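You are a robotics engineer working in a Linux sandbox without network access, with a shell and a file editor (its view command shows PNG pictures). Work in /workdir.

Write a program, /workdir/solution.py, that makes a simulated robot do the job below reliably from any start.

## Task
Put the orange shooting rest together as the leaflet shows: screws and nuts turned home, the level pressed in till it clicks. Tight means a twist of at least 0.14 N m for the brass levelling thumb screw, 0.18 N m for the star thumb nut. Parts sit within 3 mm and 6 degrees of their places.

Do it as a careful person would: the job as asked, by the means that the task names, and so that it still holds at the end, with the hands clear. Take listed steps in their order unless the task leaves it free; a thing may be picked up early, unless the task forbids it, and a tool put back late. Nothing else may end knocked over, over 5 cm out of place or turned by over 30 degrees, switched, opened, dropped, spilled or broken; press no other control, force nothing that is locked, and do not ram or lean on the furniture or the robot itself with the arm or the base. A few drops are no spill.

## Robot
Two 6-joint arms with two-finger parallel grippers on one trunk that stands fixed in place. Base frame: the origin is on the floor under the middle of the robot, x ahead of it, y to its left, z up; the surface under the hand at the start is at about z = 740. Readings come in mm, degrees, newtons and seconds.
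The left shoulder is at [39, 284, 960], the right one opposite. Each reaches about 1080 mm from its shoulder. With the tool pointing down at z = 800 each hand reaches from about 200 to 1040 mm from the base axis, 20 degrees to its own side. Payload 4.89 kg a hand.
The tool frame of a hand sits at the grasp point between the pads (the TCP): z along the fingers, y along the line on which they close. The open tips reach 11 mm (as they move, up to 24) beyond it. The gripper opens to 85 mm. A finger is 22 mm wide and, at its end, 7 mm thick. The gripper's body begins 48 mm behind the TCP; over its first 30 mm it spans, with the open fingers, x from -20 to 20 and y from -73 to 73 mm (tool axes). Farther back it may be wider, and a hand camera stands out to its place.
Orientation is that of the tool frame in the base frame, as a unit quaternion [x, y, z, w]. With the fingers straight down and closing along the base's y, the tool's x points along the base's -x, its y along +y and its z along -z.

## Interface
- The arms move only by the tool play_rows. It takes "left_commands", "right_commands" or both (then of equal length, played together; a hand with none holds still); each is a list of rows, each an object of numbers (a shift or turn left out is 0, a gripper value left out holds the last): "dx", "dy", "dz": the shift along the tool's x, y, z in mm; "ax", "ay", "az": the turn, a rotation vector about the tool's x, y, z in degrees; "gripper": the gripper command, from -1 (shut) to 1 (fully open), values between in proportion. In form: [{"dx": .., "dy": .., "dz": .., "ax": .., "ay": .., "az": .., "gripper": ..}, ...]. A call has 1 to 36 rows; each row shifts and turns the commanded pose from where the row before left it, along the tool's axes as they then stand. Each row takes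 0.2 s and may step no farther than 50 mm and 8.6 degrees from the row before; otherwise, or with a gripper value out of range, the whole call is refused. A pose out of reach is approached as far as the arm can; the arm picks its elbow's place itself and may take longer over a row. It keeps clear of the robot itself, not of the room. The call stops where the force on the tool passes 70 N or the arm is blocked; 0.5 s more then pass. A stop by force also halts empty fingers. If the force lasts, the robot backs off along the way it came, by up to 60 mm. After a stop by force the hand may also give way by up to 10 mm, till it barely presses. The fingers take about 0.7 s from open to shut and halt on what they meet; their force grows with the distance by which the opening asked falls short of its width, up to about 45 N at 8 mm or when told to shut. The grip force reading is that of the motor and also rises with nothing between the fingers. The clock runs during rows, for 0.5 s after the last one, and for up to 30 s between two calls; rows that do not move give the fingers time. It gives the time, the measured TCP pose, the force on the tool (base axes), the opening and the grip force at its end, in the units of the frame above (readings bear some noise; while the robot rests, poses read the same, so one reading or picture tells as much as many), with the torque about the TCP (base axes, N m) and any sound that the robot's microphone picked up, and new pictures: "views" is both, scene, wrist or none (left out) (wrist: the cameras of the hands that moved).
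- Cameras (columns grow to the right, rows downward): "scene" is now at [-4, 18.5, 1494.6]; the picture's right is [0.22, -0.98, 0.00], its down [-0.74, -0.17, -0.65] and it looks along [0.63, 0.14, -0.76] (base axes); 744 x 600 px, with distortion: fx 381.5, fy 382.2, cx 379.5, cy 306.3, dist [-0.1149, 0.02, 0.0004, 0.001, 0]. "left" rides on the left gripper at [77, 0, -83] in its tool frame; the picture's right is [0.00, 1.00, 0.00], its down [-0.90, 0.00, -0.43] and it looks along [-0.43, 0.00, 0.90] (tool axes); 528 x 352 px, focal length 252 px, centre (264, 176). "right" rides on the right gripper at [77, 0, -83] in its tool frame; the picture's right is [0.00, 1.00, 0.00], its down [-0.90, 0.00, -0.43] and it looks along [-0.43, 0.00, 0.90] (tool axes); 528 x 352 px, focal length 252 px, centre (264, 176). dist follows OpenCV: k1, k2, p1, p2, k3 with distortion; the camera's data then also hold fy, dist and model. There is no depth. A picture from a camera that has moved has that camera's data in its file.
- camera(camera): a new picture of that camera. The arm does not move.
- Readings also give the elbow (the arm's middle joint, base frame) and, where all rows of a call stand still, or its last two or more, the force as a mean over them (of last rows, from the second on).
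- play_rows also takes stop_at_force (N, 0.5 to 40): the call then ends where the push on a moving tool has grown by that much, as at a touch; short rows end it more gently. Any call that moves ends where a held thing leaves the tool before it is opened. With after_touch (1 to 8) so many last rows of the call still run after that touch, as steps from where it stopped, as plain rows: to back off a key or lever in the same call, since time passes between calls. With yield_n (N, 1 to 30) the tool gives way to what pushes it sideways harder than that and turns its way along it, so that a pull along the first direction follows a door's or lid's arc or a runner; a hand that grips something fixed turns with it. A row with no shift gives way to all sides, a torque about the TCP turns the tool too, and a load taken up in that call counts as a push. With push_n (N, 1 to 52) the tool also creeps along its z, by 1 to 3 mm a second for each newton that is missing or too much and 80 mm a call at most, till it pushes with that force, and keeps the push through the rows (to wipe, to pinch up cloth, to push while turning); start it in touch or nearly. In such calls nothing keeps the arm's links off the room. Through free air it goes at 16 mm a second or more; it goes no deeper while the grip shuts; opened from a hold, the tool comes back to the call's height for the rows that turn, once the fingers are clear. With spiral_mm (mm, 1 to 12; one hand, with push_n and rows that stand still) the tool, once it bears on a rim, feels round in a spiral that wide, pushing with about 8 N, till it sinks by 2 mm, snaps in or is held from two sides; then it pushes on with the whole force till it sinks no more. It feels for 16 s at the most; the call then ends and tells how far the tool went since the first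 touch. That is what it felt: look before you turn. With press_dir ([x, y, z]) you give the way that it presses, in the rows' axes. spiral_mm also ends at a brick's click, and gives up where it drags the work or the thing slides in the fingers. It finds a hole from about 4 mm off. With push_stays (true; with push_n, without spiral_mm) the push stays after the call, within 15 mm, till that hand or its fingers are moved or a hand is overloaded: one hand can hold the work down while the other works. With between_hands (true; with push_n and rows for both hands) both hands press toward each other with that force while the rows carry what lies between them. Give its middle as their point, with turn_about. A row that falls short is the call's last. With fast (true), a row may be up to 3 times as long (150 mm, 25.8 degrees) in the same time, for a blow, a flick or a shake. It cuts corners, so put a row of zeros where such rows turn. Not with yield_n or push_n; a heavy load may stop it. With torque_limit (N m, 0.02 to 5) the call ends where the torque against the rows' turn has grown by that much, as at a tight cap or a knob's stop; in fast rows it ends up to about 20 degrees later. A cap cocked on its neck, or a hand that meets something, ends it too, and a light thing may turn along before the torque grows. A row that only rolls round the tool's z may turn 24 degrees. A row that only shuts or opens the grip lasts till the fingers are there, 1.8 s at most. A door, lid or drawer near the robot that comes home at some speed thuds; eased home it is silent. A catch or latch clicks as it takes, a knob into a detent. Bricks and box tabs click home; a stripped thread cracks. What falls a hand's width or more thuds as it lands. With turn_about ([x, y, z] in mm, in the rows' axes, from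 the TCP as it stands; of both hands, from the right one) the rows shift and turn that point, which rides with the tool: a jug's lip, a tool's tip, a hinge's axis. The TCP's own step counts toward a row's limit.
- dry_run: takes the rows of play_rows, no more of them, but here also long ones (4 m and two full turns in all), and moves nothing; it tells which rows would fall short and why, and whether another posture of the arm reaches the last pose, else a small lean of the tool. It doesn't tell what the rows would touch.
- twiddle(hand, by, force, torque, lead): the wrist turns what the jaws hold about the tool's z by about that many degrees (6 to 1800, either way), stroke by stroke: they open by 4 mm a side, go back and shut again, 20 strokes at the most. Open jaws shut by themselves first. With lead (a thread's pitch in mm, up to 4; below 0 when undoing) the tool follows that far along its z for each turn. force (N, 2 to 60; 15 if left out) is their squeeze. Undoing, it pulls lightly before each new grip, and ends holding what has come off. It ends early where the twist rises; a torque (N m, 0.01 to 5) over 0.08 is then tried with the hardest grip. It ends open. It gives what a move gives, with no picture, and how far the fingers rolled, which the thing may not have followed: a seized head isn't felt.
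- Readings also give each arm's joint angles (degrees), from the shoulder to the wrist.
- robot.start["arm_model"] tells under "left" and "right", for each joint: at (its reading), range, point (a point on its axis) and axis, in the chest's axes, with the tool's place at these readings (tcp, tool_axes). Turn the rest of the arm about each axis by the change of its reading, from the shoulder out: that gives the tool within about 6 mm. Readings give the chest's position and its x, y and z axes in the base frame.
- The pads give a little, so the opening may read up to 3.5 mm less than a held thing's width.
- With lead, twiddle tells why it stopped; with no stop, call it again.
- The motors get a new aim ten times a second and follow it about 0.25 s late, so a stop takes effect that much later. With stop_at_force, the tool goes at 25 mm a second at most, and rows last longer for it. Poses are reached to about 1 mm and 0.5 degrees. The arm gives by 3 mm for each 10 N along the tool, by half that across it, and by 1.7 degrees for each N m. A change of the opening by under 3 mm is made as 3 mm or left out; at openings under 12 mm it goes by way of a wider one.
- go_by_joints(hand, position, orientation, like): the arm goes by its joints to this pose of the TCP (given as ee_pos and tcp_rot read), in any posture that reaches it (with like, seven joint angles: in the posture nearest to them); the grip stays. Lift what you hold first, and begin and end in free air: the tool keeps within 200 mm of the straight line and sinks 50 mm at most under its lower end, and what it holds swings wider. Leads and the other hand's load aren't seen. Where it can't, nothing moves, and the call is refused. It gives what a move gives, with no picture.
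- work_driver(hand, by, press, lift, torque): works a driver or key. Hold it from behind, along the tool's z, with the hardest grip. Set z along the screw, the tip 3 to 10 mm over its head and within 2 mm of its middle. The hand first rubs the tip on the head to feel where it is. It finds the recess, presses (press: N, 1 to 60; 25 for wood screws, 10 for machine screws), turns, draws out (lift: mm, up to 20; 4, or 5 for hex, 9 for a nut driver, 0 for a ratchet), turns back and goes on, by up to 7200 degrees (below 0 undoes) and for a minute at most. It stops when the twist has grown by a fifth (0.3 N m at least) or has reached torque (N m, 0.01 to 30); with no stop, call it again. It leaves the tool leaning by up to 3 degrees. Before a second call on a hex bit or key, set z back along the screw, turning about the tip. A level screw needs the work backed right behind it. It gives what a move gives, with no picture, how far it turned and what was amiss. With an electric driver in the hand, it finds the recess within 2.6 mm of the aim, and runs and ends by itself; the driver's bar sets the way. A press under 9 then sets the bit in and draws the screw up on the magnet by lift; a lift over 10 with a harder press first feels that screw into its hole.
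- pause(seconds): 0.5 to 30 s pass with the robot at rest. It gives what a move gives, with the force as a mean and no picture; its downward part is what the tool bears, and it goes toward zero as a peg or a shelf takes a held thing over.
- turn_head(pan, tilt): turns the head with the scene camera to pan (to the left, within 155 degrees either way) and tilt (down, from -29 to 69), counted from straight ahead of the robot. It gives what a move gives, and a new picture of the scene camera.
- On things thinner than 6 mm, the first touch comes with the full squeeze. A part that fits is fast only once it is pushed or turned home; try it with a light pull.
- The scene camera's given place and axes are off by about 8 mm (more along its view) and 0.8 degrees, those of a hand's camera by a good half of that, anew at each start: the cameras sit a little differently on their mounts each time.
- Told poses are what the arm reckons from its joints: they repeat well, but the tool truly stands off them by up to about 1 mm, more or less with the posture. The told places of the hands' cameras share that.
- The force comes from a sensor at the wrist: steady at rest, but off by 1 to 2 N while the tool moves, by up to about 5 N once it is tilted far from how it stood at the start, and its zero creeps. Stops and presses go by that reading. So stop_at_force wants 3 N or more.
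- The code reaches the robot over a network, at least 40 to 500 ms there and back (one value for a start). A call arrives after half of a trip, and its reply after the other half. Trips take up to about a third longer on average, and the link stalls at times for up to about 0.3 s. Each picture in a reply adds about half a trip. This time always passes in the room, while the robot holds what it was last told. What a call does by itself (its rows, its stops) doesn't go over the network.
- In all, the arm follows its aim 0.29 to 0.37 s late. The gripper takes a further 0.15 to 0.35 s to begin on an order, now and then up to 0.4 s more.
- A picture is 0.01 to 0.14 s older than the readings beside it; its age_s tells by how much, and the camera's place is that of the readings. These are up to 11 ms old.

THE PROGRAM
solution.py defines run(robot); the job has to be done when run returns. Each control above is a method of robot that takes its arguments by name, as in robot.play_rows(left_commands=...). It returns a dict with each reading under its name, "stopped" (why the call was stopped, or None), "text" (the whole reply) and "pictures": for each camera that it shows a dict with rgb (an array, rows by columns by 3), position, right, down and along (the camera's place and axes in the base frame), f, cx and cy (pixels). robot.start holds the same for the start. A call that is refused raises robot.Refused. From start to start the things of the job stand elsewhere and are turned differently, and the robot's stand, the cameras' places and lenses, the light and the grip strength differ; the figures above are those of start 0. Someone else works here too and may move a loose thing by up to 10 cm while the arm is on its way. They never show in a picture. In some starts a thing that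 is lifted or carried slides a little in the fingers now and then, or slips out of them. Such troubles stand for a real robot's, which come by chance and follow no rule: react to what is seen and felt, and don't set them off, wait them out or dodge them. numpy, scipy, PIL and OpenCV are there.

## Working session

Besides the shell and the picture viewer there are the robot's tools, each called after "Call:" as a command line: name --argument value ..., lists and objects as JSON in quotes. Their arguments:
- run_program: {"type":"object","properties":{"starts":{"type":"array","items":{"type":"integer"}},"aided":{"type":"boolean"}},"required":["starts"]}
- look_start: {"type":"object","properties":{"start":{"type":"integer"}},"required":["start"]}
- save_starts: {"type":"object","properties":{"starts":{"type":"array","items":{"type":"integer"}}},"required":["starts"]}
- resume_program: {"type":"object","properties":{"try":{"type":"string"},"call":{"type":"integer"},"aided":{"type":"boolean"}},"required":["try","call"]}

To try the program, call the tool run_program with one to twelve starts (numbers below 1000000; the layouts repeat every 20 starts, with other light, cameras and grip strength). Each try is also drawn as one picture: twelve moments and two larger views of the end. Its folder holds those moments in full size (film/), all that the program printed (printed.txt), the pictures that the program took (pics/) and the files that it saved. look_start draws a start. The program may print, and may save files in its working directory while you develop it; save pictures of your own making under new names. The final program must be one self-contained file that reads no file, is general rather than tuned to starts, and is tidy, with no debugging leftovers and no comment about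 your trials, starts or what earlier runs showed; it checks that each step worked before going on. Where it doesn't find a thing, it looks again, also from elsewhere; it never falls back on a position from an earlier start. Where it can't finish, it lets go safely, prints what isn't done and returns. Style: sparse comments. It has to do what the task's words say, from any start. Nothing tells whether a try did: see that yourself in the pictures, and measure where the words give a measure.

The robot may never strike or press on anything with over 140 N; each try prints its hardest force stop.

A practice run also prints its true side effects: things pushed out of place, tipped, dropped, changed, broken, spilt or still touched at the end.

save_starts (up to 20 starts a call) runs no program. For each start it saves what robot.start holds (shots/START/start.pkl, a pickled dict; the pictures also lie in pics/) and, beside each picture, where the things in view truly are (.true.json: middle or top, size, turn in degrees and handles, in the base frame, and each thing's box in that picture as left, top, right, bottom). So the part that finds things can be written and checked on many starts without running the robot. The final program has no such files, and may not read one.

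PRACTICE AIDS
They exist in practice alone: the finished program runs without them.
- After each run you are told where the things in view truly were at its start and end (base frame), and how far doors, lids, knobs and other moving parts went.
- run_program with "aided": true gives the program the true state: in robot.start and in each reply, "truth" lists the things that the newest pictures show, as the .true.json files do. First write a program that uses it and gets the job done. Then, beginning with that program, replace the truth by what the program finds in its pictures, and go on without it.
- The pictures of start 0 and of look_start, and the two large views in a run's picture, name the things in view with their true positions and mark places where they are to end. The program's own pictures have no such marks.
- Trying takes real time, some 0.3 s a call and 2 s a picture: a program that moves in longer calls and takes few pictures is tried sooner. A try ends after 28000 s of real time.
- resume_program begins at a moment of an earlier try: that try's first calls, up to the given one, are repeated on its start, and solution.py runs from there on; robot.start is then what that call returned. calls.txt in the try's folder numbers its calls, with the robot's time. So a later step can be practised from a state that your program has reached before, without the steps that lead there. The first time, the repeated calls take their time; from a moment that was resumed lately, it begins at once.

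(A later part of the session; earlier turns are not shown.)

```bash
cd /workdir && cat src/c_vision.py
```

```text
# ---------------------------------------------------------------- pictures

# Mean and spread of log red/green, log blue/green and log brightness, counted from the board's grey.
GREY = ((0, 0, 0.02), (0.02, 0.02, 0.14))
TONES = {
    'board': [GREY, ((0, 0, -0.35), (0.025, 0.03, 0.22))],
    'wood': [((0.24, -0.35, -0.15), (0.03, 0.05, 0.2)), ((0.25, -0.36, -0.55), (0.04, 0.06, 0.3))],
    'orange': [((0.77, -0.54, -0.88), (0.1, 0.17, 0.35))],
    'brass': [((0.3, -1.0, -0.5), (0.1, 0.25, 0.4)), ((0.15, -0.65, 0.3), (0.1, 0.25, 0.3))],
    'steel': [((0, 0.02, -0.3), (0.025, 0.03, 0.4)), ((0.1, -0.12, -0.7), (0.08, 0.13, 0.35)), GREY],
    'black': [((0, 0.02, -1.2), (0.03, 0.04, 0.3)), ((0.2, -0.3, -1.6), (0.13, 0.25, 0.45))],
    'leather': [((0.4, -0.4, -0.89), (0.05, 0.09, 0.28))],
    'white': [((0.02, -0.04, 0.1), (0.02, 0.03, 0.22)), GREY],
    'green': [((-0.18, -1.2, 0.2), (0.05, 0.4, 0.22))],
    'red': [((1.03, -0.07, -1.07), (0.15, 0.07, 0.22))],
    'hole': [((0.08, -0.06, -1.1), (0.1, 0.12, 0.6))],
    None: [((0.15, -0.2, -0.3), (0.2, 0.3, 0.6))],
}
AREA = 0.12
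# What gives a part away from afar: its tones, their height over the table, and the weight of stray edges.
SIGNS = {'ring': (['brass'], [3], 0), 'wheel': (['black', 'steel'], [8], 1), 'pin': (['red'], [9], 0),
         'washer': (['white'], [3], 0.5), 'cradle': (['black'], [20, 38], 0), 'bag': (['leather'], [35], 0),
         'column': (['black'], [22, 54], 0.3), 'screw': (['brass'], [15, 45], 0), 'nut': (['black'], [12, 27], 0),
         'level': (['green', 'black'], [14], 0), 'jaw': (['steel'], [8], 1.5)}


def pose_of(picture):
    u, _, vt = np.linalg.svd(np.c_[picture['right'], picture['down'], picture['along']])
    T = shift(*picture['position'])
    T[:3, :3] = u @ vt
    return T


def sample(image, uv):
    uv = uv.astype(np.float32)
    return cv2.remap(image, uv[..., 0], uv[..., 1], cv2.INTER_LINEAR, borderMode=cv2.BORDER_REPLICATE)


class View:
    """A picture from a hand camera, and what the known things lead one to expect in it."""

    def __init__(self, picture, arm):
        self.arm, self.tool, self.gap, self.told = arm, arm.pose, arm.gap, pose_of(picture)
        self.focal, self.middle = picture['f'], np.array([picture['cx'], picture['cy']])
        self.image = cv2.GaussianBlur(np.sqrt(picture['rgb'].astype(np.float32) / 255 + 0.01), (0, 0), 0.7)
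        self.size = np.array(self.image.shape[1::-1])
        self.likelihoods = {}
        self.place()

    def place(self):
        self.pose = shift(*self.arm.bias) @ self.told @ self.arm.mount
        self.eye, self.back = self.pose[:3, 3], inv(self.pose)

    def afresh(self):
        """Forgets what was worked out with an earlier calibration."""
        self.__dict__.pop('colour', None)
        self.likelihoods = {}
        return self

    def project(self, points):
        local = apply(self.back, points)
        depth = np.maximum(local[..., 2], 1)
        return local[..., :2] / depth[..., None] * self.focal + self.middle, depth

    def render(self, solids):
        """The depth and the number of the nearest solid at each pixel."""
        u, v = ((np.arange(0.5, n, 2, dtype=np.float32) - c) / self.focal for n, c in zip(self.size, self.middle))
        depth, index = np.full((len(v), len(u)), 3000, np.float32), np.full((len(v), len(u)), -1, np.int16)
        for i, s in enumerate(solids):
            uv, z = self.project(s.corners)
            least, most = (uv.min(0), uv.max(0) + 2) if z.min() > 1 else ((0, 0), self.size)
            (u0, v0), (u1, v1) = np.clip([least, most], 0, self.size).astype(int) // 2
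            if z.max() > 1 and u0 < u1 and v0 < v1:
                n = (s.normals @ self.pose[:3, :3]).astype(np.float32)[..., None, None]
                rate = n[:, 0] * u[u0:u1] + (n[:, 1] * v[v0:v1, None] + n[:, 2] + 1e-7)
                room = (s.offsets - s.normals @ self.eye).astype(np.float32)
                if room.min() < 0:
                    near = rate / np.where(abs(room) < 1e-3, 1e-3, room)[:, None, None]
                    enter = near[room < 0].min(0)
                    hit = (enter > near[room >= 0].max(0)) & (enter * depth[v0:v1, u0:u1] > 1)
                    depth[v0:v1, u0:u1][hit], index[v0:v1, u0:u1][hit] = 1 / enter[hit], i
        return [a.repeat(2, 0).repeat(2, 1) for a in (depth, index)]

    def expect(self, solids, margin=3):
        """Takes the solids as the background against which a thing is looked for."""
        self.place()
        fingers, body = hand_model(round(self.gap))
        hand = cv2.erode(self.render(moved(fingers + body[:-3], self.tool))[0], np.ones((2 * margin + 1,) * 2))
        depth, index = self.render(solids)
        self.depth = np.minimum(depth, hand)
        self.depth[:3], self.depth[-3:], self.depth[:, :3], self.depth[:, -3:] = 0, 0, 0, 0
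        self.behind = np.array([s.tone for s in solids] + ['black', None], object)
        self.index = np.where(hand < depth, len(solids), index).astype(np.int16)
        self.maps = {}
        return self

    def colour(self):
        """Log red/green, log blue/green and log brightness, counted from the board's grey."""
        logs = 2 * np.log(self.image) - self.arm.grey
        return np.dstack([logs[..., 0] - logs[..., 1], logs[..., 2] - logs[..., 1], logs[..., 1]]).astype(np.float32)

    def grain(self):
        """The strength of edges, times the cosine and sine of twice their direction."""
        dx, dy = (cv2.Sobel(self.image, -1, k, 1 - k, scale=0.125) for k in (1, 0))
        xx, xy, yy = (np.sum(a * b, -1) for a, b in ((dx, dx), (dx, dy), (dy, dy)))
        return np.dstack([xx - yy, 2 * xy]) / (xx + yy + 0.02 ** 2)[..., None]

    def likelihood(self, tone):
        if tone not in self.likelihoods:
            total = 0.03
            for mean, spread in np.float32(TONES[tone]):
                d = cv2.transform(cv2.transform(self.colour, np.c_[np.eye(3), -mean] / spread[:, None]) ** 2, np.ones((1, 3)))
                total = total + cv2.pow(1 + d / 6, -4.5) / np.float32(14 * spread.prod() * len(TONES[tone]))
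            self.likelihoods[tone] = total
        return self.likelihoods[tone]

    def evidence(self, tone):
        """For each pixel, from -1 to 1: how much more it looks like this tone than like the background."""
        if not self.maps:
            self.maps[None] = np.max([self.likelihood(t) * cv2.dilate(np.uint8(self.behind == t)[self.index], np.ones((4, 4)))
                                      for t in set(self.behind)], 0)
        if tone not in self.maps:
            evidence = np.tanh(np.log(self.likelihood(tone) / self.maps[None]) / 3)
            self.maps[tone] = np.minimum(evidence, np.float32(np.where(self.behind == None, 0.25, 1))[self.index])
        return self.maps[tone]

    def sees(self, points):
        uv, depth = self.project(points)
        u, v = np.moveaxis(np.clip(uv + 0.5, 0, self.size - 1).astype(int), -1, 0)
        return depth < self.depth[v, u] + 4

    def outline(self, shape, pose):
        """The edge samples in sight: point, pixel, normal, length in pixels and whether on the silhouette."""
        eye = apply(inv(pose), self.eye)
        rows = shape.edges_from(eye)
        points = apply(pose, rows[:, :3])
        uv = self.project(points)[0]
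        along = (self.project(apply(pose, rows[:, :3] + 0.1 * rows[:, 3:6]))[0] - uv) * 10
        ray = eye - rows[:, :3]
        rim = np.sum(ray * rows[:, 6:9], 1) * np.sum(ray * rows[:, 9:12], 1) < 0
        return points, uv, unit(along)[:, ::-1] * (-1, 1), norm(along) * rows[:, 12], rim

    def match(self, uv, normal, reach):
        """The offset and strength of the best edge within reach along each normal."""
        steps = np.arange(-reach - 1, reach + 1.01, 0.5)
        line = uv[:, None] + normal[:, None] * steps[:, None]
        side = normal[:, None, ::-1] * (-1, 1)
        left, right = sample(self.image, line - side), sample(self.image, line + side)
        profile = (left + right + sample(self.image, line)) / 3
        slope = norm(profile[:, 2:] - profile[:, :-2])
        a, b, c = slope[:, :-2], slope[:, 1:-1], slope[:, 2:]
        strength = b ** 2 / (b ** 2 + 0.022 ** 2 + 0.5 * norm(left - right)[:, 2:-2] ** 2) * ((b > a) & (b >= c))
        best = np.argmax(strength * b ** 0.25 * np.exp(-1.45 * (steps[2:-2] / reach) ** 2), 1)
        a, b, c, strength = (k[np.arange(len(uv)), best] for k in (a, b, c, strength))
        return steps[2:-2][best] + 0.25 * (a - c) / np.minimum(a - 2 * b + c, -1e-6) * (strength > 0), strength

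    def residuals(self, shape, pose, reach):
        """For each edge sample: its point, the pixels it moves per mm, its offset and its weight."""
        points, uv, normal, length, _ = self.outline(shape, pose)
        seen = self.sees(points)
        if not seen.any():
            return np.zeros((0, 3)), np.zeros((0, 3)), np.zeros(0), np.zeros(0)
        points, uv, normal, length = points[seen], uv[seen], normal[seen], length[seen]
        offset, strength = self.match(uv, normal, reach)
        depth = (points - self.eye) @ self.pose[:3, 2]
        rate = np.c_[normal * self.focal, -np.sum(normal * (uv - self.middle), 1)] / depth[:, None]
        return points, rate @ self.pose[:3, :3].T, offset, strength * np.minimum(length / 4, 1)

    def surface(self, shape, pose):
        """The surface samples that face the camera: point, pixel, area in pixels and tone."""
        rows, tones = shape.skin
        eye = apply(inv(pose), self.eye)
        facing = np.sum(unit(eye - rows[:, :3]) * rows[:, 3:6], 1)
        keep = np.nonzero((facing > 0.15) & (tones != None))[0]
        keep = keep[~shape.hides(rows[keep, :3], eye)]
        points = apply(pose, rows[keep, :3])
        uv, depth = self.project(points)
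        return points, uv, rows[keep, 6] * facing[keep] * (self.focal / depth) ** 2, tones[keep]

    def support(self, shape, pose):
        """The evidence for the shape at this pose, and the most that there could be in sight."""
        points, uv, normal, length, rim = self.outline(shape, pose)
        length = length * self.sees(points)
        if length.sum() < 5:
            return 0.0, 0.0
        offset, strength = self.match(uv, normal, 2)
        doubt = np.where(rim, 0.35, 0.2)
        found, most = length @ (strength * np.exp(-offset ** 2 / 2) - doubt), length @ (1 - doubt)
        points, uv, area, tones = self.surface(shape, pose)
        area = area * self.sees(points) * AREA * norm(apply(pose, shape.centre) - self.eye) / self.focal
        for tone in set(tones):
            evidence = sample(self.evidence(tone), uv[None, tones == tone])[0]
            found, most = found + area[tones == tone] @ evidence, most + area[tones == tone] @ abs(evidence)
        mask = np.zeros(self.depth.shape, np.uint8)
        for solid in shape.solids:
            cv2.fillConvexPoly(mask, cv2.convexHull(np.int32(self.project(apply(pose, solid.corners))[0] + 0.5)), 1)
        around = cv2.dilate(mask, np.ones((11, 11))) > cv2.dilate(mask, np.ones((5, 5)))
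        spill = np.max([self.evidence(t)[around] for t in set(tones)] + [np.zeros(around.sum())], 0) ** 2
        return found - 0.3 * spill.sum(), most


def twist_rows(points, rate, frame):
    """How each edge sample moves when its body is shifted along, and turned about, the frame's axes."""
    return np.c_[rate @ frame[:3, :3], np.radians(np.cross(points - frame[:3, 3], rate)) @ frame[:3, :3]]


def stepped(frame, x):
    return frame @ shift(*x[:3]) @ turn(x[3:6])


def solve(rows, offset, weight, reach, spread, drift):
    """A robust least-squares step, with a prior that pulls back what has drifted."""
    step, prior = np.zeros(len(spread)), 0.5 / np.asarray(spread, float) ** 2
    for _ in range(6):
        w = weight / (1 + ((offset - rows @ step) / (0.3 * reach)) ** 2)
        step = np.linalg.solve(rows.T @ (rows * w[:, None]) + np.diag(prior), rows.T @ (w * offset) - prior * drift)
    return step


def refine(shape, pose, views, spread=(5, 5, 5, 8, 8, 8), frame=None, reaches=(5, 4, 3, 2, 2), riders=()):
    """Fits the shape's edges to the pictures; `spread` is how freely it may shift and turn in the frame."""
    frame = shift(*apply(pose, shape.centre)) if frame is None else frame
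    local, x = inv(frame) @ pose, np.zeros(6)
    bodies = [(shape, np.eye(4))] + [(part.kind.shape, inv(pose) @ part.pose) for part in riders]
    for reach in reaches:
        samples = [view.residuals(body, pose @ T, reach) for view in views for body, T in bodies]
        points, rate, offset, weight = map(np.concatenate, zip(*samples))
        x += solve(twist_rows(points, rate, placed(frame, apply(frame, x[:3]))), offset, weight, reach, spread, x)
        pose = stepped(frame, x) @ local
    return pose


def calibrate(arms, views, bench):
    """Fits the cameras' mounts, the arms' offsets and the bench's pose to pictures from many sides."""
    spread = [20, 20, 5, 0.01, 0.01, 3] + [3, 3, 5, 0.5, 0.5, 0.5, 0.3, 0.3, 0.3] * 2
    x = np.zeros(len(spread))
    for reach in (14, 12, 10, 7, 5, 4, 3, 2, 2, 2):
        blocks = []
        for view, shape in itertools.product(views, (TRIPOD, HOLDERS)):
            view.place()
            points, rate, offset, weight = view.residuals(shape, stepped(bench, x), reach)
            own = np.c_[-twist_rows(points, rate, view.pose), -rate]
            rows = np.hstack([twist_rows(points, rate, stepped(bench, x))] + [own * (arm is view.arm) for arm in arms])
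            blocks.append((rows, offset, weight * 60 / (60 + weight.sum())))
        x += solve(*map(np.concatenate, zip(*blocks)), reach, spread, x)
        for arm, own in zip(arms, x[6:].reshape(2, 9)):
            arm.mount, arm.bias = stepped(np.eye(4), own), own[6:].copy()
    return stepped(bench, x)


def support(shape, pose, views):
    found, most = np.sum([v.support(shape, pose) for v in views], 0)
    return found, found / max(most, 60)


def sweep(shape, poses, offsets, views, cell):
    """The rough evidence for the shape at each pose, shifted by each offset."""
    centre = apply(poses[0], shape.centre)
    scores = np.zeros((len(poses), len(offsets)), np.float32)
    for view in views:
        middle, depth = view.project(centre)
        pixels = cell * view.focal / depth
        moves = np.rint((view.project(centre + offsets)[0] - middle) / pixels).astype(int)
        reach = abs(moves).max()
        if depth < 60 or reach > 80:
            continue
        half = int(1.6 * shape.radius / cell) + reach + 3
        grid = middle + pixels * np.moveaxis(np.mgrid[-half:half + 1, -half:half + 1], 0, -1)[..., ::-1]
        free = (view.depth > depth - 0.6 * shape.radius).astype(np.float32)
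        tones = list(set(shape.skin[1]) - {None})
        layers = [view.grain[..., 0], view.grain[..., 1], 1] + [view.evidence(t) for t in tones]
        layers = [sample(cv2.GaussianBlur(free * a, (0, 0), 0.6 * pixels), grid) for a in layers]
        windows = sliding_window_view(np.array(layers), (2 * reach + 1,) * 2, (1, 2))
        for i, pose in enumerate(poses):
            _, edge_uv, n, length, rim = view.outline(shape, pose)
            _, uv, area, tone = view.surface(shape, pose)
            length = length * np.where(rim, 1, 0.6) * max(1, pixels / 2)
            weights = np.r_[length * (n[:, 0] ** 2 - n[:, 1] ** 2), length * 2 * n[:, 0] * n[:, 1], -0.1 * length,
                            area * AREA * depth / view.focal]
            layer = np.r_[np.repeat([0, 1, 2], len(n)), [3 + tones.index(t) for t in tone]].astype(int)
            at = np.rint((np.vstack([edge_uv] * 3 + [uv]) - middle) / pixels).astype(int) + half - reach
            u, v = np.clip(at, 0, windows.shape[1] - 1).T
            plane = np.tensordot(weights.astype(np.float32), windows[layer, v, u], 1)
            scores[i] += plane[moves[:, 1] + reach, moves[:, 0] + reach]
    return scores


def best_fit(shape, poses, views, **options):
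    """Refines each pose; gives the best one, its evidence and its quality."""
    fitted = [refine(shape, pose, views, **options) for pose in poses]
    return max(((pose, *support(shape, pose, views)) for pose in fitted), key=lambda fit: fit[1])


def leaders(poses, offsets, scores, count):
    return [shift(*offsets[scores[i].argmax()]) @ poses[i] for i in np.argsort(-scores.max(1))[:count]]


@functools.cache
def attitudes(kind, wobbling):
    """The ways in which a part may lie, spaced closely enough for a sweep."""
    step = 15 if kind.shape.radius < 60 else 10
    tilts = [np.eye(4)]
    for tilt in range(14, kind.wobble + 7, 14) if wobbling else ():
        tilts += [turn((np.cos(a), np.sin(a), 0), tilt) for a in np.radians(range(0, 360, 60 if tilt < 20 else 45))]
    found = np.zeros((0, 4, 4))
    for rest in kind.rests:
        for tilt, yaw in itertools.product(tilts if rest is kind.rests[0] else tilts[:1], range(-60, 300, step)):
            T = turn(Z, yaw) @ tilt @ rest
            if np.einsum('aij,bij->ab', found, T @ kind.symmetry).max(initial=0) < 2 + 2 * np.cos(np.radians(0.6 * step)):
                found = np.concatenate([found, [T]])
    return found


def recognise(kind, views, centre, span, world, thorough=True):
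    """Looks for a part that lies in any way near a point."""
    shape = kind.rough
    cell = max(2.0, shape.radius / 16, min(norm(v.eye - centre) for v in views) / 140)
    poses = np.array([shift(*centre) @ T @ shift(*-shape.centre) for T in attitudes(kind, thorough)])
    steps = np.arange(-round(span / cell), round(span / cell) + 1) * cell
    low = world.bench[2, 3] + TABLE - centre[2]
    heights = np.arange(max(low + 1, -45), max(low + shape.radius + 32, 14), cell)
    offsets = np.array(list(itertools.product(steps, steps, heights)))
    scores = sweep(shape, poses, offsets, views, cell)
    corners = carried(poses, shape.corners[::1 + len(shape.corners) // 60])
    floor = np.array([(corners[..., 2] - world.floor(corners + (x, y, 0))).min(1) for x in steps for y in steps])
    hover = (floor.T[:, :, None] + heights).reshape(len(poses), -1)
    scores -= abs(scores).max() * (np.clip(-hover / cell - 1.5, 0, 3) * 0.1 + np.clip(hover / cell - 1.5, 0, 3) * 0.03)
    pose = best_fit(kind.shape, leaders(poses, offsets, scores, 6), views)[0]
    middle = shift(*apply(pose, shape.centre))
    nudges = [np.eye(4)] + [turn(axis, a) for axis in (X, Y, Z) for a in (-7, 7) if thorough]
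    poses = np.array([middle @ T @ inv(middle) @ pose for T in nudges])
    offsets = np.array(list(itertools.product((-cell, 0, cell), repeat=3)))
    return best_fit(kind.shape, [pose] + leaders(poses, offsets, sweep(shape, poses, offsets, views, cell), 3), views)


def candidates(kind, views, world, count, near=None):
    """The likeliest places on the table for a part of this kind."""
    step, (tones, heights, edges) = 4, SIGNS[kind.name]
    grid = apply(world.bench, np.moveaxis(np.mgrid[-436:200:step, -490:700:step, :len(heights)], 0, -1))
    grid[..., 2] = world.floor(grid) + heights
    total, weight = 0, 0.2
    for view in views:
        plain = np.uint8([t in ('board', 'wood') for t in view.behind])[view.index]
        plain = cv2.erode(plain * (cv2.morphologyEx(view.index, cv2.MORPH_GRADIENT, np.ones((3, 3))) == 0), np.ones((3, 3)))
        novel = np.max([view.evidence(t) for t in tones], 0).clip(0) + edges * plain * norm(view.grain) ** 2
        uv, depth = view.project(grid)
        seen = view.sees(grid) * (300 / np.maximum(depth, 200)) ** 2
        total = total + seen * np.sqrt(0.05 + sample(novel, uv.reshape(len(uv), -1, 2)).reshape(seen.shape))
        weight = weight + seen
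    heat = ndimage.gaussian_filter((total / weight) ** 2, np.array([1, 1, 0]) * min(kind.shape.radius / 3.5, 20) / step)
    peaks = (heat == ndimage.maximum_filter(heat, 5)) & (True if near is None else norm((grid - near)[..., :2]) < 170)
    return grid[peaks][np.argsort(-heat[peaks])[:count]]


def showing(views, point, count):
    """The views that show a point best, from different sides."""
    around = point + 12 * np.array([Z, X + Z, Z - X, Y + Z, Z - Y])
    worth = {v: v.sees(around).mean() ** 2 / norm(v.eye - point) for v in views}
    chosen = []
    for _ in range(count):
        apart = {v: min([angle(v.eye - point, c.eye - point) for c in chosen] + [30]) for v in views}
        best = max(views, key=lambda v: worth[v] * apart[v])
        if worth[best] * apart[best] > 0.005:
            chosen.append(best)
    return chosen


def spot_tripod(picture):
    """The rough pose of the bench in a scene picture, and how well its orange tripod matches."""
    step, top = 4, 752
    grid = np.mgrid[300:1200:step, -600:600:step, top + 25:top + 26].transpose(1, 2, 3, 0)[:, :, 0]
    local = apply(inv(pose_of(picture)), grid)
    lens = np.array([[picture['f'], 0, picture['cx']], [0, picture.get('fy', picture['f']), picture['cy']], [0, 0, 1]])
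    uv = cv2.projectPoints(local.reshape(-1, 3), np.zeros(3), np.zeros(3), lens, np.array(picture.get('dist', [0.0] * 5)))[0]
    logs = np.log(cv2.GaussianBlur(picture['rgb'].astype(np.float32), (0, 0), 0.8) + 8)
    red = logs[..., 0] - logs[..., 1]
    orange = sample(np.clip((red - np.median(red) - 0.3) / 0.2, 0, 1), uv.reshape(*grid.shape[:2], 2))
    plan, found = np.mgrid[-160:161:step, -160:161:step, 18:19].reshape(3, -1).T, []
    for yaw in range(-60, 60, 3):
        pattern = np.float32(TRIPOD.distance(apply(turn(Z, -yaw), plan)) < 2).reshape(81, 81)
        match = cv2.filter2D(orange, -1, (pattern * 1.3 - 0.3) / pattern.sum())
        found.append((placed(turn(Z, yaw), (*grid.reshape(-1, 3)[match.argmax(), :2], top)), match.max()))
    return max(found, key=lambda f: f[1])
```

```bash
cd /workdir && cat src/a_geom.py; cat dev/x3.py; ls dev; ls
```

```text
"""Puts the shooting rest together, step by step as its leaflet shows.

Lengths are in mm, angles in degrees, poses are 4 x 4 matrices in the robot's base frame.
Parts are found by fitting solid models of them to pictures from the hand cameras.
"""
import contextlib
import copy
import functools
import itertools
import re

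import cv2
import numpy as np
from numpy.lib.stride_tricks import sliding_window_view
from scipy import ndimage
from scipy.spatial.transform import Rotation

X, Y, Z = np.eye(3)


# ---------------------------------------------------------------- geometry

def norm(v):
    return np.linalg.norm(v, axis=-1)


def unit(v):
    v = np.asarray(v, float)
    return v / np.maximum(norm(v), 1e-9)[..., None]


def shift(x=0.0, y=0.0, z=0.0):
    T = np.eye(4)
    T[:3, 3] = x, y, z
    return T


def turn(axis, degrees=1.0):
    T = np.eye(4)
    T[:3, :3] = cv2.Rodrigues(np.radians(degrees) * np.asarray(axis, float))[0]
    return T


def inv(T):
    out = np.eye(4)
    out[:3, :3] = T[:3, :3].T
    out[:3, 3] = -T[:3, 3] @ T[:3, :3]
    return out


def apply(T, points):
    return np.asarray(points, float) @ T[:3, :3].T + T[:3, 3]


def placed(T, point):
    out = T.copy()
    out[:3, 3] = point
    return out


def rotvec(T):
    return Rotation.from_matrix(T[:3, :3]).as_rotvec(degrees=True)


def angle(a, b):
    return np.degrees(np.arccos(np.clip(np.sum(unit(a) * unit(b), axis=-1), -1, 1)))


def swing(a, b):
    """The least rotation that takes direction a to direction b."""
    axis = np.cross(a, b)
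    if norm(axis) < 1e-6:
        axis = np.cross(a, X if abs(unit(a)[0]) < 0.9 else Y)
    return turn(unit(axis), angle(a, b))


def circle(radius, x=0.0, y=0.0, sides=None):
    sides = sides or (16 if radius < 5.3 else 28)
    a = 2 * np.pi * np.arange(sides) / sides
    radius *= 2 / (1 + np.cos(np.pi / sides))
    return np.c_[x + radius * np.cos(a), y + radius * np.sin(a)]


def rectangle(x0, x1, y0, y1):
    return np.array([(x0, y0), (x1, y0), (x1, y1), (x0, y1)], float)


def level(outline, z):
    return np.c_[outline, np.full(len(outline), float(z))]


def spaced(a, b, step):
    n = int(norm(b - a) / step + 0.63) or 1
    return a + (b - a) * ((np.arange(n) + 0.5) / n)[:, None]


class Solid:
    """A convex piece between two outlines with matching corners."""

    def __init__(self, low, high, tone):
        self.low, self.high, self.tone = np.asarray(low, float), np.asarray(high, float), tone
        self.corners = np.vstack([self.low, self.high])
        self.centre = self.corners.mean(0)
        self.radius = norm(self.corners - self.centre).max()
        self.least, self.most = self.corners.min(0), self.corners.max(0)
        next_low, next_high = np.roll(self.low, -1, 0), np.roll(self.high, -1, 0)
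        sides = np.cross(next_high - self.low, self.high - next_low)
        caps = [np.cross(self.low, next_low).sum(0), np.cross(self.high, next_high).sum(0)]
        middles = np.vstack([(self.low + next_high) / 2, self.low.mean(0), self.high.mean(0)])
        normals = unit(np.vstack([sides, *caps]))
        self.normals = normals * np.sign(np.sum(normals * (middles - self.centre), 1))[:, None]
        self.offsets = np.sum(self.normals * middles, 1)

    def moved(self, T):
        return Solid(apply(T, self.low), apply(T, self.high), self.tone)

    def edges(self):
        n = len(self.low)
        for i in range(n):
            j = (i + 1) % n
            yield self.low[i], self.low[j], self.normals[i], self.normals[n]
            yield self.high[i], self.high[j], self.normals[i], self.normals[n + 1]
            yield self.low[j], self.high[j], self.normals[i], self.normals[j]

    def skin(self, step):
        """Rows of point, normal and area, spread over the surface."""
        n, rows = len(self.low), []
        for i in range(n):
            j = (i + 1) % n
            a = spaced(self.low[i], self.low[j], step)
            b = self.high[i] + (self.high[j] - self.high[i]) * ((np.arange(len(a)) + 0.5) / len(a))[:, None]
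            points = np.vstack([spaced(p, q, step) for p, q in zip(a, b)])
            area = norm(np.cross(self.high[j] - self.low[i], self.high[i] - self.low[j])) / 2
            rows.append(np.c_[points, np.tile([*self.normals[i], area / len(points)], (len(points), 1))])
        for outline, normal in ((self.low, self.normals[n]), (self.high, self.normals[n + 1])):
            u = unit(outline[1] - outline[0])
            v = np.cross(normal, u)
            us, vs = (outline - outline[0]) @ u, (outline - outline[0]) @ v
            grid = spaced(us.min() * u, us.max() * u, step)[:, None] + spaced(vs.min() * v, vs.max() * v, step)
            points = outline[0] + grid.reshape(-1, 3)
            area = np.ptp(us) * np.ptp(vs) / len(points)
            points = points[(points @ self.normals.T - self.offsets).max(1) < 0.01]
            rows.append(np.c_[points, np.tile([*normal, area], (len(points), 1))])
        return np.vstack(rows)


def prism(outline, z0, z1, tone):
    return Solid(level(outline, z0), level(outline, z1), tone)


def box(x0, x1, y0, y1, z0, z1, tone):
    return prism(rectangle(x0, x1, y0, y1), z0, z1, tone)


def rod(radius, z0, z1, tone, x=0.0, y=0.0):
    return prism(circle(radius, x, y), z0, z1, tone)


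def slab(outline, y0, y1, tone):
    """An outline in the x-z plane, drawn out along y."""
    return prism(np.asarray(outline, float), -y1, -y0, tone).moved(turn(X, 90))


class Mark:
    """The rim of a hole, or a patch of colour, on a face that looks up (or down)."""

    def __init__(self, outline, z, tone=None, up=1):
        self.points, self.normal, self.tone = level(outline, z), Z * up, tone

    def covers(self, points):
        sides = np.cross(np.roll(self.points, -1, 0) - self.points, Z)
        inside = (points @ sides.T - np.sum(sides * self.points, 1)).max(1) < 0
        return inside & (abs(points[:, 2] - self.points[0, 2]) < 0.05)


class Shape:
    """A union of solids, with samples of its edges and of its surface."""

    def __init__(self, solids, marks=(), step=2.5):
        self.solids, self.marks, self.step = solids, marks, step
        self.normals = np.vstack([s.normals for s in solids]).astype(np.float32)
        self.offsets = np.concatenate([s.offsets for s in solids]).astype(np.float32)
        self.firsts = np.cumsum([0] + [len(s.offsets) for s in solids[:-1]])
        self.corners = np.vstack([s.corners for s in solids])
        self.centre = np.average([s.centre for s in solids], 0, [np.prod(s.most - s.least) for s in solids])
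        self.radius = norm(self.corners - self.centre).max()

    def distance(self, points):
        """Signed distance to the surface; it reads short beside corners."""
        beyond = self.normals @ points.T.astype(np.float32) - self.offsets[:, None]
        return np.min([part.max(0) for part in np.split(beyond, self.firsts[1:])], axis=0)

    def hides(self, points, eye):
        room = self.offsets[:, None] - 0.2 - self.normals @ points.T.astype(np.float32)
        rate = self.normals @ (eye - points).T.astype(np.float32)
        rate[abs(rate) < 1e-6] = 1e-6
        at = room / rate
        enter = np.maximum.reduceat(np.where(rate < 0, at, 0), self.firsts)
        leave = np.minimum.reduceat(np.where(rate > 0, at, 1), self.firsts)
        return (leave > np.maximum(enter, 0)).any(0)

    def edges(self):
        """Rows of point, tangent, the normals of both faces, length and sharpness."""
        lines = [edge for s in self.solids for edge in s.edges()]
        count = len(lines)
        for m in self.marks:
            lines += [(a, b, m.normal, m.normal) for a, b in zip(m.points, np.roll(m.points, -1, 0))]
        rows = []
        for i, (a, b, n1, n2) in enumerate(lines):
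            points = spaced(a, b, self.step)
            rest = [*unit(b - a), *n1, *n2, norm(b - a) / len(points), i >= count or n1 @ n2 < 0.82]
            rows.append(np.c_[points, np.tile(rest, (len(points), 1))])
        rows = np.vstack(rows)
        p, n1, n2 = rows[:, :3], rows[:, 6:9], rows[:, 9:12]
        past1, past2, outside = (self.distance(p + 0.3 * d) < 0 for d in (n1 - n2, n2 - n1, n1 + n2))
        crease = outside & (past1 ^ past2) & (self.distance(p) > -0.1)
        free = ~outside & ~past1 & ~past2
        return rows[crease | free | (norm(n1 - n2) < 1e-6) & ~outside]

    def skin(self):
        """Rows of point, normal and area, and the tone at each."""
        rows = [s.skin(self.step * 1.3) for s in self.solids]
        tones = np.concatenate([np.full(len(r), s.tone, object) for r, s in zip(rows, self.solids)])
        rows = np.vstack(rows)
        for m in self.marks:
            tones[m.covers(rows[:, :3])] = m.tone
        keep = self.distance(rows[:, :3] + 0.3 * rows[:, 3:6]) > 0
        return rows[keep], tones[keep]

    def edges_from(self, eye):
        rows = self.edges
        ray = eye - rows[:, :3]
        front1, front2 = np.sum(ray * rows[:, 6:9], 1) > 0, np.sum(ray * rows[:, 9:12], 1) > 0
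        rows = rows[(front1 ^ front2) | front1 & (rows[:, 13] > 0)]
        return rows[~self.hides(rows[:, :3], eye)]


def moved(solids, T):
    return [s.moved(T) for s in solids]


def clearance(points, solids, within):
    """Distance of each point from the solids, counted up to `within`."""
    flat = points.reshape(-1, 3).T
    out = np.full(flat.shape[1], float(within))
    least, most = flat.min(1) - within, flat.max(1) + within
    for s in solids:
        if (s.least < most).all() and (s.most > least).all():
            near = np.nonzero(flat[2] < s.most[2] + within)[0]
            for k in (0, 1):
                near = near[abs(flat[k, near] - (s.least[k] + s.most[k]) / 2) < (s.most[k] - s.least[k]) / 2 + within]
            out[near] = np.minimum(out[near], (s.normals @ flat[:, near] - s.offsets[:, None]).max(0))
    return out.reshape(points.shape[:-1])


def carried(poses, points):
    """The points at each of the poses."""
    return points @ poses[:, :3, :3].transpose(0, 2, 1) + poses[:, None, :3, 3]
def TEST(job):
    W=job.world; rng=np.random.default_rng(int(abs(job.robot.start['pictures']['scene']['position'][0])*1000)%100000); dropped=set()
    travel=Arm.travel
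    def dropping(self,goal):
        p=self.held
        if p and id(p) not in dropped:
            dropped.add(id(p)); path=self.route(goal)
            if path is not None and rng.random()<0.8:
                path=list(path[:max(1,int(len(path)*rng.uniform(.1,.85)))])
                while path: self.play(self.rows(path[:36])); path=path[36:]
                log('DROP',p.name,brief(self.pose@self.hold)); self.open(self.grip.opening); self.lose()
        return travel(self,goal)
    Arm.travel=dropping
    for i,(name,seat) in enumerate(job.seats):
        save(job,i)
        try: job.fit(name,seat)
        except Trouble as t:
            log('GAVE UP',name,t); print('gave up',name,t); job.recover()
            if name in('column','cradle'): break
            loose=[p for p in W.named(name) if not p.fast]; lost=[p for p in loose if p.pose is None or id(p) in dropped]; (lost or loose)[0].fast=True
base.py
cal.pkl
calls.py
data.py
dbg.py
e1.py
e2.py
e3.py
e4.py
e5.py
e6.py
fits.pkl
hs.py
lg.sh
lib.py
m1.py
m2.pkl
m2.py
m3.py
m4.pkl
m4.py
m5.pkl
m5.py
m6.py
measure.py
mont.py
moved.py
p1.py
p2.py
p3.py
p4.py
p5.py
p6.py
p7.py
q1.py
q2.py
q3.py
slides.py
sub.py
sum.sh
t1.py
t2.py
t3.py
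t4.py
t5.py
t6.py
t7.py
t8.py
t9.py
tones.pkl
tr.py
tw.py
wrap.py
x1.py
x2.py
x3.py
__pycache__
build.sh
dev
pics
runs
shots
solution.py
src
start0
```

```bash
cd /workdir && cat dev/lib.py dev/dbg.py dev/lg.sh dev/sum.sh dev/tr.py dev/sub.py; ls runs | tail -8; ls runs/024_start41 | head -20; ls runs/024_start41/pics | head -5; df -h . | tail -1
```

```text
import os; os.environ['OMP_NUM_THREADS']=os.environ['OPENBLAS_NUM_THREADS']='1'
import pickle,glob,time,sys
exec(''.join(open(f).read() for f in sorted(glob.glob('/workdir/src/[a-z]_*.py'))))
from calls import calls
cv2.setNumThreads(1); np.set_printoptions(precision=2,suppress=True,linewidth=170)
def trace(*a): pass
class R: pass
def job_for(st):
    r=R(); r.start=pickle.load(open('/workdir/shots/%d/start.pkl'%(st%20),'rb')); return Job(r)
def load_move(run,n):
    d=glob.glob('/workdir/runs/%s*'%run)[0]; J=job_for(int(d.split('start')[1]))
    an,pn,take,leave,w,B,parts=pickle.load(open(d+'/ck/move%04d.pk'%n,'rb')); J.world.set_bench(B)
    for p,(_,T,s) in zip(J.world.parts,parts): p.put(T); p.fast=s
    return J,[a for a in J.arms if a.name==an][0],take,leave
def reply(run,n): return [c for c in calls(run) if c[0]==n][0][3]
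import sys,glob,cv2,numpy as np,re
run,pat=sys.argv[1:3]; a,b=(int(sys.argv[3]),int(sys.argv[4])) if len(sys.argv)>3 else (0,99999)
fs=[f for f in sorted(glob.glob('/workdir/runs/%s*/dbg/*.jpg'%run)) if re.search(pat,f.split('/')[-1]) and a<=int(f.split('/')[-1][:4])<=b][:int(sys.argv[5]) if len(sys.argv)>5 else 16]
ims=[cv2.imread(f) for f in fs]; c=min(4,len(ims))
while len(ims)%c: ims.append(ims[0]*0)
cv2.imwrite('/workdir/pics/a.png',np.vstack([np.hstack(ims[i:i+c]) for i in range(0,len(ims),c)])); print(len(fs))
#!/bin/bash
# lg.sh RUN a b [grep]
awk -v a=$2 -v b=$3 '$1>=a && $1<=b' /workdir/runs/$1*/log.txt | grep -E "${4:-.}" | sed -E "s/'press_dir': \[[^]]*\],? ?//; s/\| anew.*(true)/\1/; s/ +/ /g; s/the (left|right) tool went since the first touch/went/; s/it sank and bears again, or is held from two sides/sank/" | cut -c1-${W:-190}
#!/bin/bash
for d in /workdir/runs/$1*; do echo "$(basename $d): $(grep '===' $d/log.txt | tail -1)"; grep -E "TROUBLE|Error|Trouble:|REFUSED|heard: (thud|crack)|limit at" $d/log.txt | awk '{k=$0; sub(/^[0-9]+ [0-9]+ /,"",k); if(k!=p) print "   " $0; p=k}' | cut -c1-130 | head -${N:-8}; done
import sys,numpy as np
from calls import calls
run,n=sys.argv[1],int(sys.argv[2]); last=None
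for k,name,a,r,st in calls(run):
    if r.get('truth') and k<=n: last=(k,r['truth'])
    if k>n: break
print(last[0],[(t['name'][-14:],[round(c) for c in t['centre']],t['tilt'],t['yaw']) for t in last[1] if not sys.argv[3:] or any(w in t['name'] for w in sys.argv[3:])])
def sub(f,a,b,n=1):
    f='/workdir/'+f; s=open(f).read(); assert a in s,(f,a); open(f,'w').write(s.replace(a,b,n))
023_start38
023_start39
024_start41
024_start43
024_start44
024_start47
024_start52
024_start56
calls.pkl
calls.txt
ck
dbg
film
film.png
log.txt
pics
printed.txt
solution.py
000_left.json
000_left.png
000_right.json
000_right.png
000_scene.json
/dev/vda        252G  5.6G   76G   7% /
```

```bash
cd /workdir && for r in runs/024_*; do echo $r; grep -c . $r/log.txt; grep -h "GAVE UP" $r/log.txt | cut -c1-120; grep -h "study pin" $r/log.txt | grep -v "tilt 0 yaw.*anew" | head -5 | cut -c1-230; done
```

```text
runs/024_start41
1191
1414 3537 GAVE UP nut the nut would not go into its place
1617 4051 GAVE UP nut the nut would not go into its place
2242 5553 GAVE UP bag the bag would not go into its place
4376 10022 GAVE UP pin the pin would not go into its place
2262 5595   study pin kept -356 -0.58 [185.9 339.    6.4] tilt 1 yaw 0 | anew -210 -0.53 [209.6 365.7  -9.8] tilt 26 yaw -60 true d[101.3  -1.    2.9] tilt 0/1 yaw -90
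2327 5731   study pin kept -361 -0.59 [187.7 337.8   5.5] tilt 1 yaw 0 | anew -207 -0.53 [209.7 368.   -1.9] tilt 26 yaw -58 true d[102.9  -2.    2. ] tilt 0/1 yaw -91
2348 5775   study pin kept -357 -0.58 [187.  337.6   5.8] tilt 1 yaw 0 | anew -201 -0.54 [211.2 367.9 -14. ] tilt 26 yaw -60 true d[102.4  -2.1   2.4] tilt 0/1 yaw -92
2369 5819   study pin kept -346 -0.57 [187.3 337.9   5.6] tilt 1 yaw 0 | anew -200 -0.54 [216.4 359.4  -9. ] tilt 26 yaw -61 true d[102.5  -1.4   2.1] tilt 0/1 yaw -92
2419 5920   study pin kept -346 -0.58 [187.8 338.6   5.2] tilt 1 yaw 0 | anew -202 -0.55 [211.3 306.  -14. ] tilt 25 yaw -144 true d[103.4  -0.8   1.7] tilt 0/1 yaw -94
runs/024_start43
1692
1632 3580 GAVE UP washer the washer would not go into its place
2083 4410 GAVE UP washer the washer is nowhere to be seen
3287 6953 GAVE UP nut the nut would not go into its place
4006 8557 GAVE UP nut the nut would not go into its place
5289 11268 GAVE UP bag the bag would not go into its place
5592 11808 GAVE UP pin the pin would not go into its place
5320 11324   study pin kept -237 -0.48 [ 87.9 118.8  -1.6] tilt 1 yaw 0 | anew -71 -0.15 [116.2 170.8  -6.3] tilt 74 yaw -131 true d[-15.8 -34.4  32.9] tilt 87/1 yaw -33
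5330 11339   study pin kept 261 0.43 [ 84.4 117.7   0. ] tilt 82 yaw 106 | anew 257 0.42 [ 84.6 117.6  -0.8] tilt 82 yaw 127 true d[-1.   1.  -1.6] tilt 87/82 yaw -33
5342 11363   study pin kept -211 -0.40 [71.6 96.8 -1.6] tilt 82 yaw 63 | anew 79 0.19 [ 93.6 113.8  -3.3] tilt 79 yaw 72 true d[-11.8 -21.4  -3.1] tilt 87/82 yaw -36
5344 11366   study pin kept -317 -0.38 [75.  96.6 -3.3] tilt 82 yaw 65 | anew 294 0.36 [ 84.9 116.9   5.6] tilt 87 yaw 6 true d[ -9.8 -20.9  -4.4] tilt 87/82 yaw -36
5354 11381   study pin kept 212 0.34 [ 82.4 118.8   0.6] tilt 83 yaw 48 | anew 212 0.34 [ 82.1 118.8   1.3] tilt 83 yaw 14 true d[-1.3  0.8 -1.1] tilt 87/83 yaw -36
runs/024_start44
483
1549 4500 GAVE UP pin the pin is nowhere to be seen
1327 4019   study pin kept 53 0.09 [ 98.4 300.4   5.1] tilt 85 yaw -65 | anew 100 0.18 [ 93.8 297.2   1.4] tilt 85 yaw -153 true d[ 2.4 -0.4  1.2] tilt 87/85 yaw -152
1329 4023   study pin kept 130 0.14 [ 98.3 300.5   5.3] tilt 85 yaw -64 | anew 152 0.17 [ 93.6 298.4   0.9] tilt 84 yaw -2 true d[ 2.5 -0.3  1.1] tilt 87/85 yaw -152
1363 4097   study pin kept 88 0.16 [ 93.5 297.2   3.3] tilt 87 yaw -145 | anew 85 0.37 [117.4 273.7 -46.4] tilt 41 yaw -7 true d[ 0.1 -3.3 -2.4] tilt 87/87 yaw -152
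1365 4100   study pin kept 132 0.15 [ 93.4 298.    3.8] tilt 88 yaw -147 | anew 126 0.35 [ 81.4 268.1 -45.5] tilt 40 yaw 53 true d[-0.1 -2.6 -2.1] tilt 87/88 yaw -152
1399 4176   study pin kept -13 -0.02 [ 99.6 299.4   4. ] tilt 84 yaw -89 | anew 66 0.19 [ 99.3 297.  -13.6] tilt 71 yaw -89 true d[ 2.9 -1.4  0.6] tilt 87/84 yaw -152
runs/024_start47
726
743 1834 GAVE UP screw the screw is nowhere to be seen
1430 3384 GAVE UP washer the washer would not go into its place
1807 4068 GAVE UP washer the washer is nowhere to be seen
2290 5566 GAVE UP nut the nut is nowhere to be seen
2611 6124 GAVE UP bag the bag would not go into its place
3119 7081 GAVE UP pin the pin is nowhere to be seen
2641 6182   study pin kept -290 -0.70 [ 88.3 345.3  -2. ] tilt 1 yaw 0 | anew -73 -0.33 [ 16.  342.   -9.6] tilt 77 yaw -26 true d[43.   0.3 19.9] tilt 107/1 yaw -95
2651 6198   study pin kept 75 0.11 [ 87.2 352.7  22.7] tilt 99 yaw 32 | anew 86 0.16 [ 87.8 351.2  11.1] tilt 90 yaw -52 true d[ 1.3  3.4 -3.3] tilt 107/99 yaw -95
2653 6202   study pin kept 189 0.19 [ 86.7 352.3  22.8] tilt 99 yaw 31 | anew 187 0.19 [ 86.7 352.1  23. ] tilt 99 yaw -20 true d[ 0.9  3.5 -3.5] tilt 107/99 yaw -95
2688 6269   study pin kept 132 0.23 [ 88.  348.   14.2] tilt 92 yaw -33 | anew 213 0.32 [ 86.8 346.   23.7] tilt 100 yaw 11 true d[ 1.4  1.9 -7. ] tilt 107/92 yaw -95
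2690 6272   study pin kept 166 0.19 [ 87.9 348.2  14.1] tilt 92 yaw -31 | anew 249 0.25 [ 87.  345.8  22.6] tilt 99 yaw 11 true d[ 1.4  1.9 -7.1] tilt 107/92 yaw -95
runs/024_start52
492
1069 2758 GAVE UP washer the washer would not go into its place
runs/024_start56
575
1183 2963 GAVE UP washer the washer would not go into its place
1916 4835 GAVE UP pin the pin would not go into its place
1511 4098   study pin kept -248 -0.55 [100.7 175.3   1.8] tilt 1 yaw -0 | anew 104 0.29 [ 44.9 181.8  12.8] tilt 91 yaw 105 true d[16.1 -5.9 36. ] tilt 87/1 yaw -90
1513 4101   study pin kept -366 -0.51 [102.1 172.9   1.2] tilt 1 yaw 0 | anew 178 0.29 [ 45.8 177.7   0.1] tilt 82 yaw -24 true d[17.5 -7.8 35.4] tilt 87/1 yaw -90
1523 4116   study pin kept 179 0.30 [ 45.4 176.6   1.1] tilt 83 yaw -21 | anew 151 0.26 [ 46.  177.6  -1.6] tilt 81 yaw -28 true d[ 1.6 -1.9 -1.4] tilt 87/83 yaw -90
1525 4120   study pin kept 248 0.28 [ 45.4 176.3   1.4] tilt 83 yaw -21 | anew 241 0.27 [ 45.5 175.4  -0.9] tilt 81 yaw -59 true d[ 1.6 -1.9 -1.2] tilt 87/83 yaw -90
1561 4182   study pin kept 141 0.23 [ 45.6 175.5  -3.2] tilt 78 yaw 3 | anew 174 0.28 [ 45.5 179.5   1.4] tilt 83 yaw 44 true d[ 1.1 -2.1 -2.1] tilt 87/78 yaw -90
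```

```bash
cd /workdir && cat dev/calls.py; ls runs/024_start44/pics | tail -5; cat runs/024_start44/pics/$(ls runs/024_start44/pics | grep -v true | grep json | tail -1); echo; grep -n "camera" runs/024_start44/calls.txt | tail -3; cat dev/slides.py | head -30; sed -n 1,30p dev/q3.py
```

```text
import pickle,sys,glob,numpy as np
np.set_printoptions(precision=1,suppress=True,linewidth=220)
def calls(run):
    f=open(glob.glob('/workdir/runs/%s*/calls.pkl'%run)[0],'rb')
    while True:
        try: yield pickle.load(f)
        except EOFError: return
if __name__=='__main__':
    a,b=int(sys.argv[2]),int(sys.argv[3])
    for n,name,k,r,st in calls(sys.argv[1]):
        if a<=n<=b and name!='camera':
            h='left' if 'left_commands' in k or k.get('hand')=='left' or k.get('camera')=='left' else 'right'
            rows=k.get(h+'_commands',[])
            print(n,name[:4],h[0],len(rows),{x:y for x,y in k.items() if 'commands' not in x},np.array(r[h+'_ee_pos']),'F',np.array(r[h+'_wrist_force']),'T',np.array(r[h+'_wrist_torque']).round(2).tolist(),'q',np.array(r[h+'_joint angles']),r[h+'_finger_gap'],r['stopped'] or '')
            if len(sys.argv)>4: print(r['text'])
979_left.png
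989_left.json
989_left.png
998_left.json
998_left.png
{"position": [836.1, -31.5, 1021.8], "right": [-0.9852, -0.1709, -0.0], "down": [-0.1482, 0.8546, 0.4977], "along": [-0.0851, 0.4904, -0.8673], "f": 252.1, "cx": 264.0, "cy": 176.0, "age_s": 0.042}
1544:1544 4483.8 s camera
1547:1547 4496.7 s camera
1549:1549 4500.2 s camera
import sys,numpy as np,glob
from calls import calls
from scipy.spatial.transform import Rotation as R
np.set_printoptions(precision=1,suppress=True)
for run in sys.argv[1:]:
  for d in sorted(glob.glob('/workdir/runs/%s*'%run)):
    cur={}; holds=0
    for n,name,k,r,st in calls(d.split('/')[-1]):
        if 'left_ee_pos' not in r or not r.get('truth'): continue
        for h,(aim,hold) in zip(('left','right'),st):
            if hold is None or r[h+'_grasp_force']<10 and h not in cur: cur.pop(h,None); continue
            if h+'_commands' not in k: continue
            Q=R.from_quat(r[h+'_tcp_rot']).as_matrix(); p=np.array(r[h+'_ee_pos']); c=p+Q@hold[:3,3]
            if h not in cur:
                t=min(r['truth'],key=lambda t:np.linalg.norm(t['centre']-c)); cur[h]=[t['name'],(t['centre']-p)@Q,t['tilt'],t['yaw']]; holds+=1; continue
            nm,L,ti,ya=cur[h]; ts=[t for t in r['truth'] if t['name']==nm]
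            if not ts: continue
            t=min(ts,key=lambda t:np.linalg.norm(t['centre']-p-Q@L)); M=(t['centre']-p)@Q
            if np.linalg.norm(M-L)>2.2:
                print(d[-11:],n,nm[-14:],'d tool',M-L,'down',-Q[2].round(2),'tilt',ti,'>',t['tilt'],'gap',r[h+'_finger_gap'],{a:b for a,b in k.items() if 'comm' not in a and a!='press_dir'},(r['stopped'] or '')[-60:-50]); cur[h][1]=M
            cur[h][2]=t['tilt']
    print(d[-11:],'holds',holds)
from p3 import *
st=int(sys.argv[1]); name=sys.argv[2]
J=world_for(st); W=J.world; out=[]; mock(J,out)
orig=Arm.route
def route(self,goal):
    r=orig(self,goal)
    if r is None:
        solids=self.world.solids([self.held]); load=apply(self.hold,self.held.kind.points) if self.held else None
        names={id(s):q.name for q in W.parts for s in q.solids}; names.update({id(s):'fix%d'%i for i,s in enumerate(W.fixed)})
        for T in (self.pose,goal):
            print('NOROUTE',self.name,self.held and self.held.name,apply(inv(W.bench),T[:3,3]),self.inverse(T[None]),[(round(r,1),n) for r,n in sorted((self.room(T[None],self.gap,[s],15,load)[0],names[id(s)]) for s in solids)[:3]])
    return r
Arm.route=route
for n,seat in J.seats:
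    if n==name: do(J,n,seat,out); break
    p=[p for p in W.named(n) if not p.fast][0]; p.put(seat.pose); p.fast=True; seat.parent.riders.append(p)
print(out)
```

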